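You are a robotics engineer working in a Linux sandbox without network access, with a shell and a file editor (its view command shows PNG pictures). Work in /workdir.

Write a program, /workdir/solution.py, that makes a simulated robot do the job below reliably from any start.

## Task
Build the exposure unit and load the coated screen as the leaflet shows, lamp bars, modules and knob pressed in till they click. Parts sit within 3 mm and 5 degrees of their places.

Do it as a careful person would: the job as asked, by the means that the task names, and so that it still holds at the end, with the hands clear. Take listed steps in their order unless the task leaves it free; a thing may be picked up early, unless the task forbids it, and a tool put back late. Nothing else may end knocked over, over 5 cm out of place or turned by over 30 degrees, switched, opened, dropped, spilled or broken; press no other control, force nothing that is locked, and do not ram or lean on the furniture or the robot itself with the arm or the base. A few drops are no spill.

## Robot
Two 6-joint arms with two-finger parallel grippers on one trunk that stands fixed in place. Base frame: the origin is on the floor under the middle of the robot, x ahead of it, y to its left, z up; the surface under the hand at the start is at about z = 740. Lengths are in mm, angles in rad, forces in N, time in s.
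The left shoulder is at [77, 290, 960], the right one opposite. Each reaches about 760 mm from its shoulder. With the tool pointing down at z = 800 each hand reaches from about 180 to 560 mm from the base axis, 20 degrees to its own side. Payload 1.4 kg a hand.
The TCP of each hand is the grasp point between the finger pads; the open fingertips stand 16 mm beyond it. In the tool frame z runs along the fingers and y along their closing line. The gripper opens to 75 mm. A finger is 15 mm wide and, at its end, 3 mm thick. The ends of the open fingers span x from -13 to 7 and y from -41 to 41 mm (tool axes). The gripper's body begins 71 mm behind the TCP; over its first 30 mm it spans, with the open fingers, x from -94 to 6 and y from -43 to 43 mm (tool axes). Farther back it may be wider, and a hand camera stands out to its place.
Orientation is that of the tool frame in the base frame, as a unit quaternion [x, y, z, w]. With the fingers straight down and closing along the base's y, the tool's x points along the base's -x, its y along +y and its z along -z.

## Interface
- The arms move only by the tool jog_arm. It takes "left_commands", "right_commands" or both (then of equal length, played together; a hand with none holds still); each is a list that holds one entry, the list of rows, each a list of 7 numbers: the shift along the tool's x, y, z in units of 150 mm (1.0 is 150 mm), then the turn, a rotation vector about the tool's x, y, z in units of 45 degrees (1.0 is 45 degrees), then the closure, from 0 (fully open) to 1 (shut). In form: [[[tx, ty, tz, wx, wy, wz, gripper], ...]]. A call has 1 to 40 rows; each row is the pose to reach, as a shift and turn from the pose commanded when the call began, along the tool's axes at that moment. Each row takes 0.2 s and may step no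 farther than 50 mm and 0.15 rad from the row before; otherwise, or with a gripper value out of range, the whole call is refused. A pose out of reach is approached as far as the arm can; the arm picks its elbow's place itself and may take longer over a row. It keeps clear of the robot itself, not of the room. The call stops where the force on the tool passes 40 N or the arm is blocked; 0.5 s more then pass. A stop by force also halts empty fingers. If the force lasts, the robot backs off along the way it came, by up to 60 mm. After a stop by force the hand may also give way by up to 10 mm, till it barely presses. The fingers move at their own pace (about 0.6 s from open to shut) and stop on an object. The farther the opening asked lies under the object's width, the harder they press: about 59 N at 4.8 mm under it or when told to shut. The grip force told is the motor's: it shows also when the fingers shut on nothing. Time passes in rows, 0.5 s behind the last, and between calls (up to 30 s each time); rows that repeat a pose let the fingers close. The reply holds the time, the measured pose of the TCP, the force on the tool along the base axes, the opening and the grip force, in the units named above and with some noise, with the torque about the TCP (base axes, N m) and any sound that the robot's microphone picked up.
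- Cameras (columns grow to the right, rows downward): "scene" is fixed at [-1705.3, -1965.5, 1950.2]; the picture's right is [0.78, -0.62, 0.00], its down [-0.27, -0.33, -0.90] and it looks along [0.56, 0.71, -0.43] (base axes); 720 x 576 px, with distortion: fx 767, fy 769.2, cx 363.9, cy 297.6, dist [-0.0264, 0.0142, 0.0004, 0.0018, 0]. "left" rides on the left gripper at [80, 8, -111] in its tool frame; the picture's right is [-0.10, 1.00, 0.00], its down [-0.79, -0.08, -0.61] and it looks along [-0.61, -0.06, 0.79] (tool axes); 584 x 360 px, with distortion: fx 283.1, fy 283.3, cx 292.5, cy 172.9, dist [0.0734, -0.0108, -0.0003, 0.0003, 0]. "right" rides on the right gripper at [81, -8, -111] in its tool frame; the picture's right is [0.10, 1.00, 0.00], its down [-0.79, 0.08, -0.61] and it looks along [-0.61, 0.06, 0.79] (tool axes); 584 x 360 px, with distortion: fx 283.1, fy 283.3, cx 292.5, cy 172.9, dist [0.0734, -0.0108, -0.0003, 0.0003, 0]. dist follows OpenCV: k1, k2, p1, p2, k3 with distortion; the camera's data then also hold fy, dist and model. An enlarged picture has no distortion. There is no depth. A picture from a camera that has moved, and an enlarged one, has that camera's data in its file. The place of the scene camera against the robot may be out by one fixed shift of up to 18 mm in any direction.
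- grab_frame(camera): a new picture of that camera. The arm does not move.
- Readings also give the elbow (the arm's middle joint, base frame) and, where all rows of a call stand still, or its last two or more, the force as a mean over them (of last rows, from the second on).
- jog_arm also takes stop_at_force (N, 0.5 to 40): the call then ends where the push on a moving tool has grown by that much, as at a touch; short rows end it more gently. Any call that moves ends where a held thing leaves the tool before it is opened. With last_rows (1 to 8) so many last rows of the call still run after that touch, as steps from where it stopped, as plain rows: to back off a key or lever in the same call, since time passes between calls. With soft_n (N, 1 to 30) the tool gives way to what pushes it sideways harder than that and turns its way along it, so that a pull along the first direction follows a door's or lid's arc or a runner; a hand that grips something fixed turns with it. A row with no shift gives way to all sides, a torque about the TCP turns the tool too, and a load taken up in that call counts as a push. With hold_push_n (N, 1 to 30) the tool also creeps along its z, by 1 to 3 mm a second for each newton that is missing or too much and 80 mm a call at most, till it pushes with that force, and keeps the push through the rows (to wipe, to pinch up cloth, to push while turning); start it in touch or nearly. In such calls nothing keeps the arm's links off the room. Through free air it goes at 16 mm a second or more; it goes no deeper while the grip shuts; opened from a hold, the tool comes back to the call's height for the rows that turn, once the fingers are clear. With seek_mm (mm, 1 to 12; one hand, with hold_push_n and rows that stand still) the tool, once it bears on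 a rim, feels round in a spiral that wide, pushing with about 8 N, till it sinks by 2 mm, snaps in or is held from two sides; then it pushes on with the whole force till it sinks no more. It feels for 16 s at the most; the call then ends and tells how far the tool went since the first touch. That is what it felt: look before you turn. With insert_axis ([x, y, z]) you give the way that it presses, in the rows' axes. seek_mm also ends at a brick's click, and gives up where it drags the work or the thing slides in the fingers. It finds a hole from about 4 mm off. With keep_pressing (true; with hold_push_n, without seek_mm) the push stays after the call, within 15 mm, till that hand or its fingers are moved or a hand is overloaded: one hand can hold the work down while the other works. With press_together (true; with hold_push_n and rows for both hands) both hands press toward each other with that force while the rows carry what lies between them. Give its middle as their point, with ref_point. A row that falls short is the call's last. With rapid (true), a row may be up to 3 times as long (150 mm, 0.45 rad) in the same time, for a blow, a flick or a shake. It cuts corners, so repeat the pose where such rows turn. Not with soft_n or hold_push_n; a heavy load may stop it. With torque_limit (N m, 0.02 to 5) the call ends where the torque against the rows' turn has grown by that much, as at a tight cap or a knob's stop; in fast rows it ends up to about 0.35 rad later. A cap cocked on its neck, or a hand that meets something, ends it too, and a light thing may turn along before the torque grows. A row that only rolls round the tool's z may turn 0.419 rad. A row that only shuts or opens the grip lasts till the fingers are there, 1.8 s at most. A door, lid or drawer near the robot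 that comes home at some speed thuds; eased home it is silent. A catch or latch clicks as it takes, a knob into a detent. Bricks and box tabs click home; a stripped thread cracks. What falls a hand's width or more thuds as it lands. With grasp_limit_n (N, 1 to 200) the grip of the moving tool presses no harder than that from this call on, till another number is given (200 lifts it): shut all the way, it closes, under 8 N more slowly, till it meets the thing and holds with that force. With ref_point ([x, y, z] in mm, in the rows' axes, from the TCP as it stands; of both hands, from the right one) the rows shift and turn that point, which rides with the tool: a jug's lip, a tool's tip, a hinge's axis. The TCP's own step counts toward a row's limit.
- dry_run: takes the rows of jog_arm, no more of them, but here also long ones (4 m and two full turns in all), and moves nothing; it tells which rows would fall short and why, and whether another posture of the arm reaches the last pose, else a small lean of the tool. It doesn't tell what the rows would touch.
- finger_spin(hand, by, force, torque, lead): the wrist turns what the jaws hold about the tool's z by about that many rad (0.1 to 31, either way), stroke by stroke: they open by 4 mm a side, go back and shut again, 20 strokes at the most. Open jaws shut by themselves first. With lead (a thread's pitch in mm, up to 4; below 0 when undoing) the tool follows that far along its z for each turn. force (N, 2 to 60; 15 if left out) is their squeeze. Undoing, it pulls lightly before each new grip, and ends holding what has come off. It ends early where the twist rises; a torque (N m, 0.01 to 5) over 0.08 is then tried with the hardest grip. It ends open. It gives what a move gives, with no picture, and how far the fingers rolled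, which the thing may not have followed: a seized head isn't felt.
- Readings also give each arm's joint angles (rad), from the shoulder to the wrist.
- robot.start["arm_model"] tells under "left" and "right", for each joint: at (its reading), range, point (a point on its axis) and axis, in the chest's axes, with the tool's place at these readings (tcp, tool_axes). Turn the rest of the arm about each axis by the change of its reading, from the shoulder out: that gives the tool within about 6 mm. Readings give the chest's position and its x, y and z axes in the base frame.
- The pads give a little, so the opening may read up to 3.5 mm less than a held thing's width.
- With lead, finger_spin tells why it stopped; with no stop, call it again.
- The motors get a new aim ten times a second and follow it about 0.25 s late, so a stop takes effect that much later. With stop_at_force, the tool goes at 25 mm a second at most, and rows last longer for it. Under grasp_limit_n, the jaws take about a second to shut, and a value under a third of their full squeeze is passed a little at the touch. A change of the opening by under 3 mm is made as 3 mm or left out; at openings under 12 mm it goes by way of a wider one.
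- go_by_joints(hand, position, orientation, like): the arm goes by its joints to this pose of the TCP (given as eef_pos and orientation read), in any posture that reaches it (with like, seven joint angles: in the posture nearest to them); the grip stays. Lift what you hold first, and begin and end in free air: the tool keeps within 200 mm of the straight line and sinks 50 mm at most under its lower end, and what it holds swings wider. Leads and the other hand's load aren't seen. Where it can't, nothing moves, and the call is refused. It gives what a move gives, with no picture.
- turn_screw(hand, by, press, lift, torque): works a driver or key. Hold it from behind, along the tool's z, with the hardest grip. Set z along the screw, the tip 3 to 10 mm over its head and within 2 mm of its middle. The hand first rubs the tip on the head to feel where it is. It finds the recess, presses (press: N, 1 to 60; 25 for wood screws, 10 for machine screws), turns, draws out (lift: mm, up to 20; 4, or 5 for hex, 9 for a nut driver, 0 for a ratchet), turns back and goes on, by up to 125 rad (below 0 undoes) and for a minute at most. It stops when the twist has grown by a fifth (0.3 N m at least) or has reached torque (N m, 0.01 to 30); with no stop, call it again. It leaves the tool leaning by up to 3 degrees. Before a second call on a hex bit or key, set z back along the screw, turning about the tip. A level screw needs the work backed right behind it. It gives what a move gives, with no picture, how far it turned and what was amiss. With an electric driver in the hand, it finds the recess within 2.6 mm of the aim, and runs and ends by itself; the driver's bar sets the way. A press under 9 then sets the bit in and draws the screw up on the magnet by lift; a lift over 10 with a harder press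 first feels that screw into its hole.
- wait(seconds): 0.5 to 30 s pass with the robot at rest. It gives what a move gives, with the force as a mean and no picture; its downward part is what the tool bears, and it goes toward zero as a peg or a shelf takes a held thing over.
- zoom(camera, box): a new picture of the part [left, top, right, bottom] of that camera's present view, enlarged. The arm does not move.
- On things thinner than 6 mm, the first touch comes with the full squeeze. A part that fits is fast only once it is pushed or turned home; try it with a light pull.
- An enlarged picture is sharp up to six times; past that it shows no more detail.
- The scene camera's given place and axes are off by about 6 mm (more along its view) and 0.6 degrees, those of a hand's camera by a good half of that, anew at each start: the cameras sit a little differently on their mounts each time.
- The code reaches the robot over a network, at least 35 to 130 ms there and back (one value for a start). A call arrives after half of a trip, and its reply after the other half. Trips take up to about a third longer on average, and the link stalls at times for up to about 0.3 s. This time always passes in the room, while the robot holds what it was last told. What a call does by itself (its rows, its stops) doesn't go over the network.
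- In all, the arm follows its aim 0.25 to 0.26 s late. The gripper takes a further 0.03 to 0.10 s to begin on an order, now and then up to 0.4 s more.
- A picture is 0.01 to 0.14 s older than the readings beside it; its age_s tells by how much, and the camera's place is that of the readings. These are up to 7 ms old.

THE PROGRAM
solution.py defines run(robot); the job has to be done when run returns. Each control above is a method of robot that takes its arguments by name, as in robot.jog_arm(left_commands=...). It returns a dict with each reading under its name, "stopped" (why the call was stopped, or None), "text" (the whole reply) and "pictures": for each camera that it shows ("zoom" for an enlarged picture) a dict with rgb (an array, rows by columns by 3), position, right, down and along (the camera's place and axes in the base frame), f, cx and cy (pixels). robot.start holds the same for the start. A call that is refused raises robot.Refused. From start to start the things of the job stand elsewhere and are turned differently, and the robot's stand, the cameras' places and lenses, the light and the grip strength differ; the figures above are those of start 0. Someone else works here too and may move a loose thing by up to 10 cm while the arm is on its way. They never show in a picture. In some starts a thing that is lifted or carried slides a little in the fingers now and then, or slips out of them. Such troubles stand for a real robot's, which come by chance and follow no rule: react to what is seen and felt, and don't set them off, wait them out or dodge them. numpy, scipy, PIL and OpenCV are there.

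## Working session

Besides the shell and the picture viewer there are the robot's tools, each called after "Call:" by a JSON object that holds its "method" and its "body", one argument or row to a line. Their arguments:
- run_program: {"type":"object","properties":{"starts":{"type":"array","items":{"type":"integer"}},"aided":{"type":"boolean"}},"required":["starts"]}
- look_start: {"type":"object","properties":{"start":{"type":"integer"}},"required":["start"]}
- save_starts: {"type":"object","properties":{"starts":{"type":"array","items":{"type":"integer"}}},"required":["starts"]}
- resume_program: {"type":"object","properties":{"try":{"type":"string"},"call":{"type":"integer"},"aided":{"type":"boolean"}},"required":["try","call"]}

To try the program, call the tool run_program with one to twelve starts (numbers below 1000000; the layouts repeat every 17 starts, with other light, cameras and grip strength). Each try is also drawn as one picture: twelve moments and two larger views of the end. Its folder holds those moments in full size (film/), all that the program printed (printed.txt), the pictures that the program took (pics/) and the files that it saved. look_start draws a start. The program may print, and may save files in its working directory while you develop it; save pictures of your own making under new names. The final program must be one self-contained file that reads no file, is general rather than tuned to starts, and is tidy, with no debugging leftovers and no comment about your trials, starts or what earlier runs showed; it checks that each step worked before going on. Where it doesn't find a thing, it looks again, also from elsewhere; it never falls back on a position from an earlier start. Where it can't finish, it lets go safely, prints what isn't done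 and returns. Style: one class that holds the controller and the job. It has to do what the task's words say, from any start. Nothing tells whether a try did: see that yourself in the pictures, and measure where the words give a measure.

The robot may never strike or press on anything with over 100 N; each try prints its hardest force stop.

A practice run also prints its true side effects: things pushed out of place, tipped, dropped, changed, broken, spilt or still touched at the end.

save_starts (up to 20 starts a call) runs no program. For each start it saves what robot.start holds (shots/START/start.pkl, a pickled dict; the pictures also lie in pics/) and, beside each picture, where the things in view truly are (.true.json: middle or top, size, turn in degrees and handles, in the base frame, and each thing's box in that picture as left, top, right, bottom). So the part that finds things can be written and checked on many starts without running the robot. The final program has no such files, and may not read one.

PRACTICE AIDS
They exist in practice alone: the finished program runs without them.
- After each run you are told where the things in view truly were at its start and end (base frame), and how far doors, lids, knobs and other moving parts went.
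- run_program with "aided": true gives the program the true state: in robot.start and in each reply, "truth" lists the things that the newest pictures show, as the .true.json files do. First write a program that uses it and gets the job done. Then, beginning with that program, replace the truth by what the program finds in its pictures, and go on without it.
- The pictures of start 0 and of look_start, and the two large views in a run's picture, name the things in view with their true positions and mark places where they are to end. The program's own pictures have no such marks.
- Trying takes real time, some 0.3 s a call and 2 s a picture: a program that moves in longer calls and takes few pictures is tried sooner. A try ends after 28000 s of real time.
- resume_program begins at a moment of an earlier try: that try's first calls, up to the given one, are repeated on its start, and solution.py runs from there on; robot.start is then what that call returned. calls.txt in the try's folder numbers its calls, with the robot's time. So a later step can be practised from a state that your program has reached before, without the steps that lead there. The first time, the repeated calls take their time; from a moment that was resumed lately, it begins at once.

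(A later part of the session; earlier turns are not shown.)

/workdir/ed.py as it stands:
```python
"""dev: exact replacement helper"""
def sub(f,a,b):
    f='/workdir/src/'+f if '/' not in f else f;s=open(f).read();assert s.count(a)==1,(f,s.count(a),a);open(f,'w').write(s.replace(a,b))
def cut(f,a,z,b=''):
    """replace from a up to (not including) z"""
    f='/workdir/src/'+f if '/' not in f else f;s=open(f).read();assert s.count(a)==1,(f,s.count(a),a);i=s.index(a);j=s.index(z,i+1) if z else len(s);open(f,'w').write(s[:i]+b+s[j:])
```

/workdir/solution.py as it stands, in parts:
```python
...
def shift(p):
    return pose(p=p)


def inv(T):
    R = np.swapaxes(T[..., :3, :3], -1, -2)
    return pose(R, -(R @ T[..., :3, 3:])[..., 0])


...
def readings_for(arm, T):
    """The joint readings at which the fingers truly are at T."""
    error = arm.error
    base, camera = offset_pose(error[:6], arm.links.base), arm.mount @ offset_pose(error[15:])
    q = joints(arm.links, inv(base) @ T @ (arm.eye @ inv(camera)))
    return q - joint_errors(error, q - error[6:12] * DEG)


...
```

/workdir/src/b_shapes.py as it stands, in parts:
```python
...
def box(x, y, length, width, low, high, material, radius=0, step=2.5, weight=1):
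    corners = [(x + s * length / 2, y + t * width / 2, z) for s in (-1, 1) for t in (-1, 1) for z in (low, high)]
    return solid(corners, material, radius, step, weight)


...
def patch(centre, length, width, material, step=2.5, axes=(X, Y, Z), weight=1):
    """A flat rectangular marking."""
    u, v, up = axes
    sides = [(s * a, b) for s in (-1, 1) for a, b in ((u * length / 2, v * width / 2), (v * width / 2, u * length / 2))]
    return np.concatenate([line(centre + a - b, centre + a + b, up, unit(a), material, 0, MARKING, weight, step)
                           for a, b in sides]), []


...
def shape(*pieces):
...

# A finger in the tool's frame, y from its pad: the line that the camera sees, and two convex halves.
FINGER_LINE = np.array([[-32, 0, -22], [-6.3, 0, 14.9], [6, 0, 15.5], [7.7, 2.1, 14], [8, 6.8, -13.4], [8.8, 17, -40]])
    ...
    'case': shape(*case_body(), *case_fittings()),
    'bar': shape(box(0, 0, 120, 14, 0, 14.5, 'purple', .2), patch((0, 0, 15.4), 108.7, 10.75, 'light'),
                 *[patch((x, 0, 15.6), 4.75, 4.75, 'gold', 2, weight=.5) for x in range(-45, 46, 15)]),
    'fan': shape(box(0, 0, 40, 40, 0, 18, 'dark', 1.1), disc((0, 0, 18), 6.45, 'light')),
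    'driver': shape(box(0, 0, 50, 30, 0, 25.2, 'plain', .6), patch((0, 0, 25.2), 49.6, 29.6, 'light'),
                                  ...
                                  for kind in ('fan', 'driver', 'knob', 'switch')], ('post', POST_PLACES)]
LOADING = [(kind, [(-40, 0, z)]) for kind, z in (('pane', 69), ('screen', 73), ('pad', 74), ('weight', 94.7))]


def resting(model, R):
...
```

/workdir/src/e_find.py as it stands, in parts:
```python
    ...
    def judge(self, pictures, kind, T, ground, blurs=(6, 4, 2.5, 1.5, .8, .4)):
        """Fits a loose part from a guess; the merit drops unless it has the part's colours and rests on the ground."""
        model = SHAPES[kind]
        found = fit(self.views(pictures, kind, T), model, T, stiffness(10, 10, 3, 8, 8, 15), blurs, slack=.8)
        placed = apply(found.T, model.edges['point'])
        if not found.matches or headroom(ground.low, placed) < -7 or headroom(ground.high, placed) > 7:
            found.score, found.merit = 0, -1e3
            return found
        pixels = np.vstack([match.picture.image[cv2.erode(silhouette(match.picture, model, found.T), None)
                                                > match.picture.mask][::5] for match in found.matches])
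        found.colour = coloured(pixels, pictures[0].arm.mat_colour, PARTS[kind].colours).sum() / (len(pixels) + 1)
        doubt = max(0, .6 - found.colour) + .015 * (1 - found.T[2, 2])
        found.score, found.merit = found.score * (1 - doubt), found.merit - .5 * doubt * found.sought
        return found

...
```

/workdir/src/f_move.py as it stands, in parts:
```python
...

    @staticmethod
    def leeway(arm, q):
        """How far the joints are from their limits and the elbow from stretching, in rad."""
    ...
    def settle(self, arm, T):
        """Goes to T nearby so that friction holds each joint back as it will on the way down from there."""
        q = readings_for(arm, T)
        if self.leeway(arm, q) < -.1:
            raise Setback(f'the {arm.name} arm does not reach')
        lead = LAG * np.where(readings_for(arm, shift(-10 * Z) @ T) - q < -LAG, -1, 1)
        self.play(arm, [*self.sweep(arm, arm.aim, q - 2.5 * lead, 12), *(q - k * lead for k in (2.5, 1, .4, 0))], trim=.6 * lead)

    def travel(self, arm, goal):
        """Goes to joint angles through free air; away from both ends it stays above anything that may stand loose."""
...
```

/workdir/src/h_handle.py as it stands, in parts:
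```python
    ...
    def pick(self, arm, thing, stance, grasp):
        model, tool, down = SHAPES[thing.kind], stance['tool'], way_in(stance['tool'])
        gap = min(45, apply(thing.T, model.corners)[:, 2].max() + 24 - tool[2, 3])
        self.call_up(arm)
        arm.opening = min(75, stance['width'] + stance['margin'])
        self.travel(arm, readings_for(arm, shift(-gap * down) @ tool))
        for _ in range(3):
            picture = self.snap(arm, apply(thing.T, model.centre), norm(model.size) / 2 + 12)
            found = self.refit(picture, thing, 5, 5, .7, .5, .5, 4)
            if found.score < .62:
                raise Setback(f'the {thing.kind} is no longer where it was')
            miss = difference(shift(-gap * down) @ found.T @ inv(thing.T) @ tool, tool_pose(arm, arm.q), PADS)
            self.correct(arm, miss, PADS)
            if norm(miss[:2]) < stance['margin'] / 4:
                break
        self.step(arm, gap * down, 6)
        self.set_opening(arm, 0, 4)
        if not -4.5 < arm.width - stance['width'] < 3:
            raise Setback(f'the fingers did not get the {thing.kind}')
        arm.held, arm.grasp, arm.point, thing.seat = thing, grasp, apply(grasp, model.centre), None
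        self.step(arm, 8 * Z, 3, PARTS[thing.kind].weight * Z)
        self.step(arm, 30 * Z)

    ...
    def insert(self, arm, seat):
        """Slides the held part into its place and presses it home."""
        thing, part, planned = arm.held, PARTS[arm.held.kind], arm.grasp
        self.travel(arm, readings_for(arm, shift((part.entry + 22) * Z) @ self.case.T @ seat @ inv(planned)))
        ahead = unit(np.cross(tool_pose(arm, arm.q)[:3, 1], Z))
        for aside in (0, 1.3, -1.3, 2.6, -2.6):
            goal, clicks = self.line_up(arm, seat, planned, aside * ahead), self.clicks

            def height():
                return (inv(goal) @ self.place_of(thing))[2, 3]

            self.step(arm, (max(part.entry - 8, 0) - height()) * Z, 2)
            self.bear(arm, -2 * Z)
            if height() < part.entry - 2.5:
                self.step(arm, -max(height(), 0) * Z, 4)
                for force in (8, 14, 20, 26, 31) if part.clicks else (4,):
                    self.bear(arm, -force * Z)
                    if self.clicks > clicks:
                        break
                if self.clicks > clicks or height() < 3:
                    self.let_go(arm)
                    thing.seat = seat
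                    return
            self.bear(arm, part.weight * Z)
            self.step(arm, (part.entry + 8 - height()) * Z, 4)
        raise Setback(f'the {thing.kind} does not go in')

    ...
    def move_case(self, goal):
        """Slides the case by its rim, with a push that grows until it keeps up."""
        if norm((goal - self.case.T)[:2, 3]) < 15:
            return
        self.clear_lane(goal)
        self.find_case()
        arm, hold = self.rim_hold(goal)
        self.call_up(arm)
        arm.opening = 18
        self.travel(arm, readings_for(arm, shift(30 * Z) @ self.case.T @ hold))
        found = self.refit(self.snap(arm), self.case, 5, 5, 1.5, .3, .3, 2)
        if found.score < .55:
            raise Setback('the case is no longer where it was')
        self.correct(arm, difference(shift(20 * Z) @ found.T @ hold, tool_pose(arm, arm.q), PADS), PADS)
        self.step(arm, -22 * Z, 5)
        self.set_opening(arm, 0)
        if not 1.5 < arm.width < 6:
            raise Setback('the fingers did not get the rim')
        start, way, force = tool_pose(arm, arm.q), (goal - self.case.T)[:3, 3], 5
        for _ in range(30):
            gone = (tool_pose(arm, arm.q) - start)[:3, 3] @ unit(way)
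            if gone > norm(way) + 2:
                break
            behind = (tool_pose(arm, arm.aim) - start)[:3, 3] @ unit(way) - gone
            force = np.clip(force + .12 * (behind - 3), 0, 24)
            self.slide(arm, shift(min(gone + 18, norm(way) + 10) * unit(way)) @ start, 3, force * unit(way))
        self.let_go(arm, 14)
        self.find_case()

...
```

View /workdir/m.png

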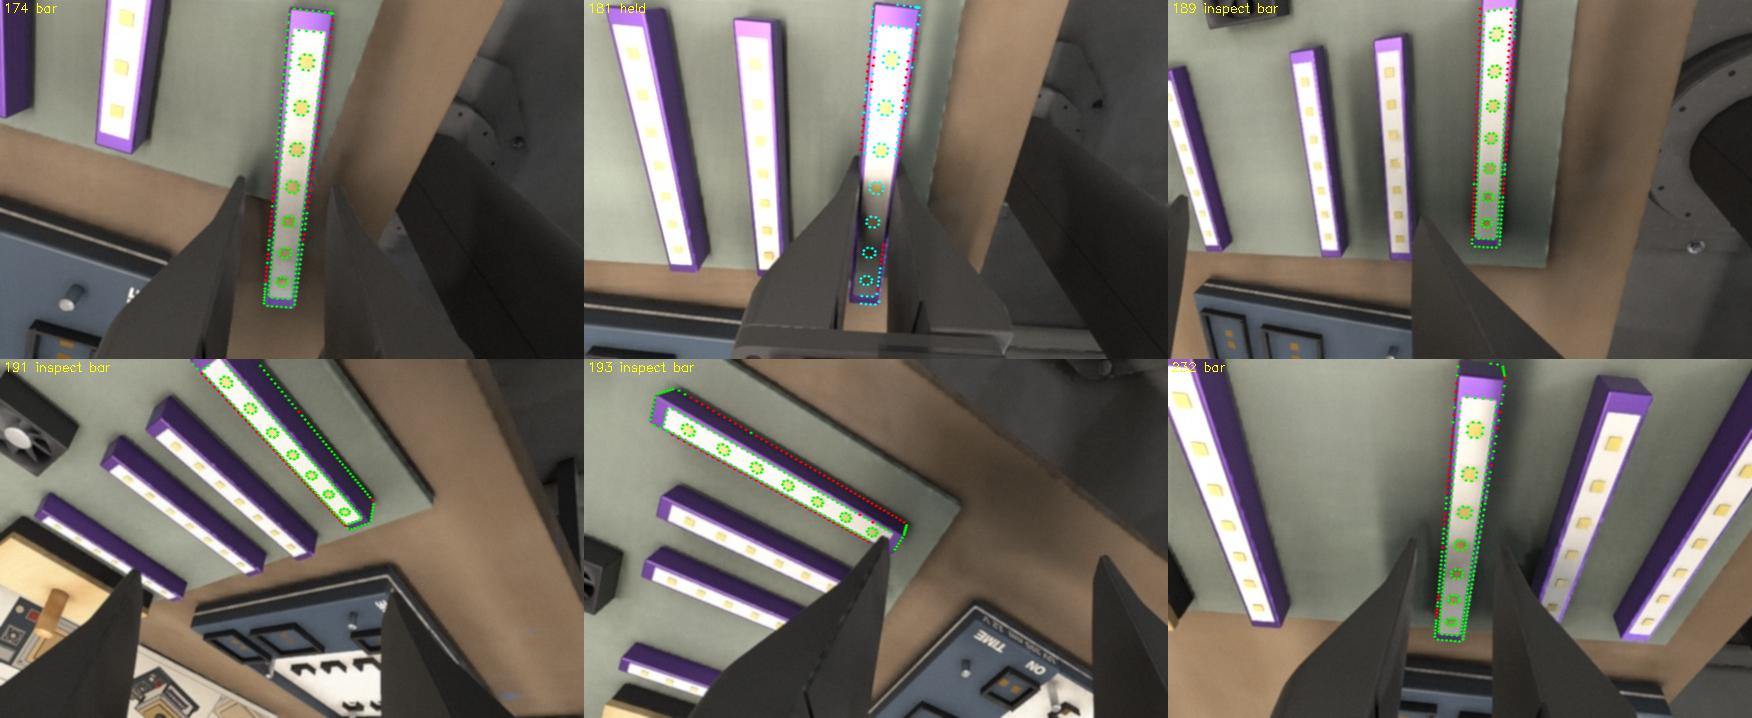

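```bash
cd /workdir; python3 - <<'E'
from ed import *
cut('b_shapes.py',"    'bar': shape(box","    'fan': shape","    'bar': lamp_bar(),\n")
sub('b_shapes.py',"# A finger in the tool's frame",'''def lamp_bar():
    body = box(0, 0, 120, 14, 0, 14.5, 'purple', .2)
    thin_margin = (body[0]['point'][:, 2] > 14.4) & (np.abs(body[0]['point'][:, 0]) < 55)
    body[0]['weight'][thin_margin] = .2
    return shape(body, patch((0, 0, 15.4), 108.7, 10.75, 'light'),
                 *[patch((x, 0, 15.6), 4.75, 4.75, 'gold', 2, weight=.5) for x in range(-45, 46, 15)])


# A finger in the tool's frame''')
sub('b_shapes.py',"('weight', 94.7))]\n","('weight', 94.7))]\nSUPPORTS = {'screen': 'pane', 'pad': 'screen', 'weight': 'pad'}\n")
sub('e_find.py',"blurs, slack=.8)","blurs, slack=1.2)")
sub('f_move.py',"    @staticmethod\n    def polar",'''    def approach(self, arm, T):
        self.travel(arm, readings_for(arm, shift(10 * Z) @ T))
        self.settle(arm, T)

    @staticmethod
    def polar''')
sub('h_handle.py',"self.travel(arm, readings_for(arm, shift(-gap * down) @ tool))","self.approach(arm, shift(-gap * down) @ tool)")
sub('h_handle.py',"self.travel(arm, readings_for(arm, shift((part.entry + 22) * Z) @ self.case.T @ seat @ inv(planned)))","self.approach(arm, shift((part.entry + 15) * Z) @ self.case.T @ seat @ inv(planned))")
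sub('h_handle.py',"self.travel(arm, readings_for(arm, shift(30 * Z) @ self.case.T @ hold))","self.approach(arm, shift(25 * Z) @ self.case.T @ hold)")
E
cat > mk.sh <<'E'
#!/bin/bash
# mk.sh [run_dir call 'job expr']
cd /workdir; cat src/*.py dev.py > solution.py
[ -n "$1" ] && printf "RESUME=('%s',%s)\nJOB=lambda B:(%s)\n" "$1" "$2" "$3" >> solution.py
python3 - <<'P'
import ast,builtins
t=ast.parse(open('/workdir/solution.py').read())
d={n.id for n in ast.walk(t) if isinstance(n,ast.Name) and not isinstance(n.ctx,ast.Load)}|{n.name for n in ast.walk(t) if isinstance(n,(ast.FunctionDef,ast.ClassDef,ast.ExceptHandler))}|{n.arg for n in ast.walk(t) if isinstance(n,ast.arg)}|{(n.asname or n.name).split('.')[0] for n in ast.walk(t) if isinstance(n,ast.alias)}|set(dir(builtins))|{'RESUME'}
u={n.id for n in ast.walk(t) if isinstance(n,ast.Name)}-d
a={n.attr for n in ast.walk(t) if isinstance(n,ast.Attribute) and getattr(n.value,'id',0)=='self'}-d-{n.attr for n in ast.walk(t) if isinstance(n,ast.Attribute) and isinstance(n.ctx,ast.Store)}
if u|a:print('UNDEFINED',u|a)
P
E
chmod +x mk.sh; ./mk.sh 015_start3 228 'B.install(FITTING),B.move_case(shift(70*X)@B.case.T),B.install(LOADING)'
```

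```text
(no output)
```

Call:
{"method": "resume_program", "body": {
  "try": "015_start3",
  "call": 228,
  "aided": true
}}

```text
start 3: the program ran to its end; ended at 424 s after 4 calls; force stops 0; side effects: none; picture: runs/016_start3/film.png
truly, at the start (base frame, mm): exposure unit case middle [482.0, 48.0, 759.0], turned -94.0 degrees; corner post middle [387.0, 280.0, 780.0], turned 60.0 degrees; corner post middle [436.0, 266.0, 780.0], turned -89.0 degrees; corner post middle [314.0, 384.0, 771.0], turned -28.0 degrees; corner post middle [316.0, 233.0, 771.0], turned 72.0 degrees; framed glass pane middle [587.0, 412.0, 755.0], turned -79.0 degrees; coated screen middle [408.0, 393.0, 758.0], turned -89.0 degrees; pressure pad middle [623.0, -194.0, 780.0], turned -89.0 degrees; ring weight middle [658.0, -320.0, 760.0], turned -12.0 degrees; lamp bar middle [538.0, -196.0, 757.0], turned -89.0 degrees; lamp bar middle [338.0, -146.0, 757.0], turned 103.0 degrees; lamp bar middle [450.0, -198.0, 757.0], turned -89.0 degrees; lamp bar middle [406.0, -198.0, 757.0], turned -89.0 degrees; lamp driver middle [337.0, -379.0, 764.0], turned -176.0 degrees; cooling fan middle [481.0, -293.0, 758.0], turned -179.0 degrees; switch module middle [554.0, -330.0, 760.0], turned -94.0 degrees
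truly, at the end (base frame, mm): exposure unit case middle [407.0, 50.0, 759.0], turned -93.0 degrees; corner post middle [387.0, 280.0, 780.0], turned 60.0 degrees; corner post middle [436.0, 266.0, 780.0], turned -89.0 degrees; corner post middle [314.0, 384.0, 771.0], turned -28.0 degrees; corner post middle [316.0, 233.0, 771.0], turned 72.0 degrees; framed glass pane middle [587.0, 412.0, 755.0], turned -79.0 degrees; coated screen middle [408.0, 393.0, 758.0], turned -89.0 degrees; pressure pad middle [623.0, -194.0, 780.0], turned -89.0 degrees; ring weight middle [658.0, -320.0, 760.0], turned -12.0 degrees; lamp bar middle [538.0, -196.0, 757.0], turned -89.0 degrees; lamp bar middle [360.0, -210.0, 757.0], turned 90.0 degrees; lamp bar middle [450.0, -198.0, 757.0], turned -89.0 degrees; lamp bar middle [406.0, -198.0, 757.0], turned -89.0 degrees; lamp driver middle [337.0, -379.0, 764.0], turned -176.0 degrees; cooling fan middle [481.0, -293.0, 758.0], turned -179.0 degrees; switch module middle [554.0, -330.0, 760.0], turned -94.0 degrees
Traceback (most recent call last):
  File "solution.py", line 1672, in dev_run
    job(B)
    ~~~^^^
  File "solution.py", line 1677, in <lambda>
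    JOB=lambda B:(B.install(FITTING),B.move_case(shift(70*X)@B.case.T),B.install(LOADING))
                  ~~~~~~~~~^^^^^^^^^
  File "solution.py", line 1597, in install
    self.attempt(loose, self.open_seats(kind, places))
    ~~~~~~~~~~~~^^^^^^^^^^^^^^^^^^^^^^^^^^^^^^^^^^^^^^
  File "solution.py", line 1640, in g
    try:r=f(s,*a,**k)
          ~^^^^^^^^^^
  File "solution.py", line 1578, in attempt
    self.pick(arm, thing, plan.pick, plan.put['grasp'])
    ~~~~~~~~~^^^^^^^^^^^^^^^^^^^^^^^^^^^^^^^^^^^^^^^^^^
  File "solution.py", line 1640, in g
    try:r=f(s,*a,**k)
          ~^^^^^^^^^^
  File "solution.py", line 1388, in pick
    picture = self.snap(arm, apply(thing.T, model.centre), norm(model.size) / 2 + 12)
  File "solution.py", line 1640, in g
    try:r=f(s,*a,**k)
          ~^^^^^^^^^^
  File "solution.py", line 793, in snap
    lens = self.robot.start['pictures'][arm.name]
           ~~~~~~~~~~~~~~~~~~~~~~~~~~~~^^^^^^^^^^
KeyError: 'right'
```

```bash
cd /workdir && ls && wc -l src/*.py dev.py && cat mk.sh
```

```text
both.sh
dev.py
ed.py
lib.py
m.png
m2.png
mk.sh
mont.py
old
pics
runs
shots
show.py
solution.py
src
start0
t1.py
t10.py
t2.py
t3.py
t4.py
t4b.py
t5.py
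t6.py
t7.py
t8.py
t9.py
tab.py
tmp
x1.py
x2.py
  204 src/a_geom.py
  269 src/b_shapes.py
  277 src/c_vision.py
  133 src/d_core.py
  127 src/e_find.py
  192 src/f_move.py
  165 src/g_plan.py
  240 src/h_handle.py
   68 dev.py
 1675 total
#!/bin/bash
# mk.sh [run_dir call 'job expr']
cd /workdir; cat src/*.py dev.py > solution.py
[ -n "$1" ] && printf "RESUME=('%s',%s)\nJOB=lambda B:(%s)\n" "$1" "$2" "$3" >> solution.py
python3 - <<'P'
import ast,builtins
t=ast.parse(open('/workdir/solution.py').read())
d={n.id for n in ast.walk(t) if isinstance(n,ast.Name) and not isinstance(n.ctx,ast.Load)}|{n.name for n in ast.walk(t) if isinstance(n,(ast.FunctionDef,ast.ClassDef,ast.ExceptHandler))}|{n.arg for n in ast.walk(t) if isinstance(n,ast.arg)}|{(n.asname or n.name).split('.')[0] for n in ast.walk(t) if isinstance(n,ast.alias)}|set(dir(builtins))|{'RESUME'}
u={n.id for n in ast.walk(t) if isinstance(n,ast.Name)}-d
a={n.attr for n in ast.walk(t) if isinstance(n,ast.Attribute) and getattr(n.value,'id',0)=='self'}-d-{n.attr for n in ast.walk(t) if isinstance(n,ast.Attribute) and isinstance(n.ctx,ast.Store)}
if u|a:print('UNDEFINED',u|a)
P
```

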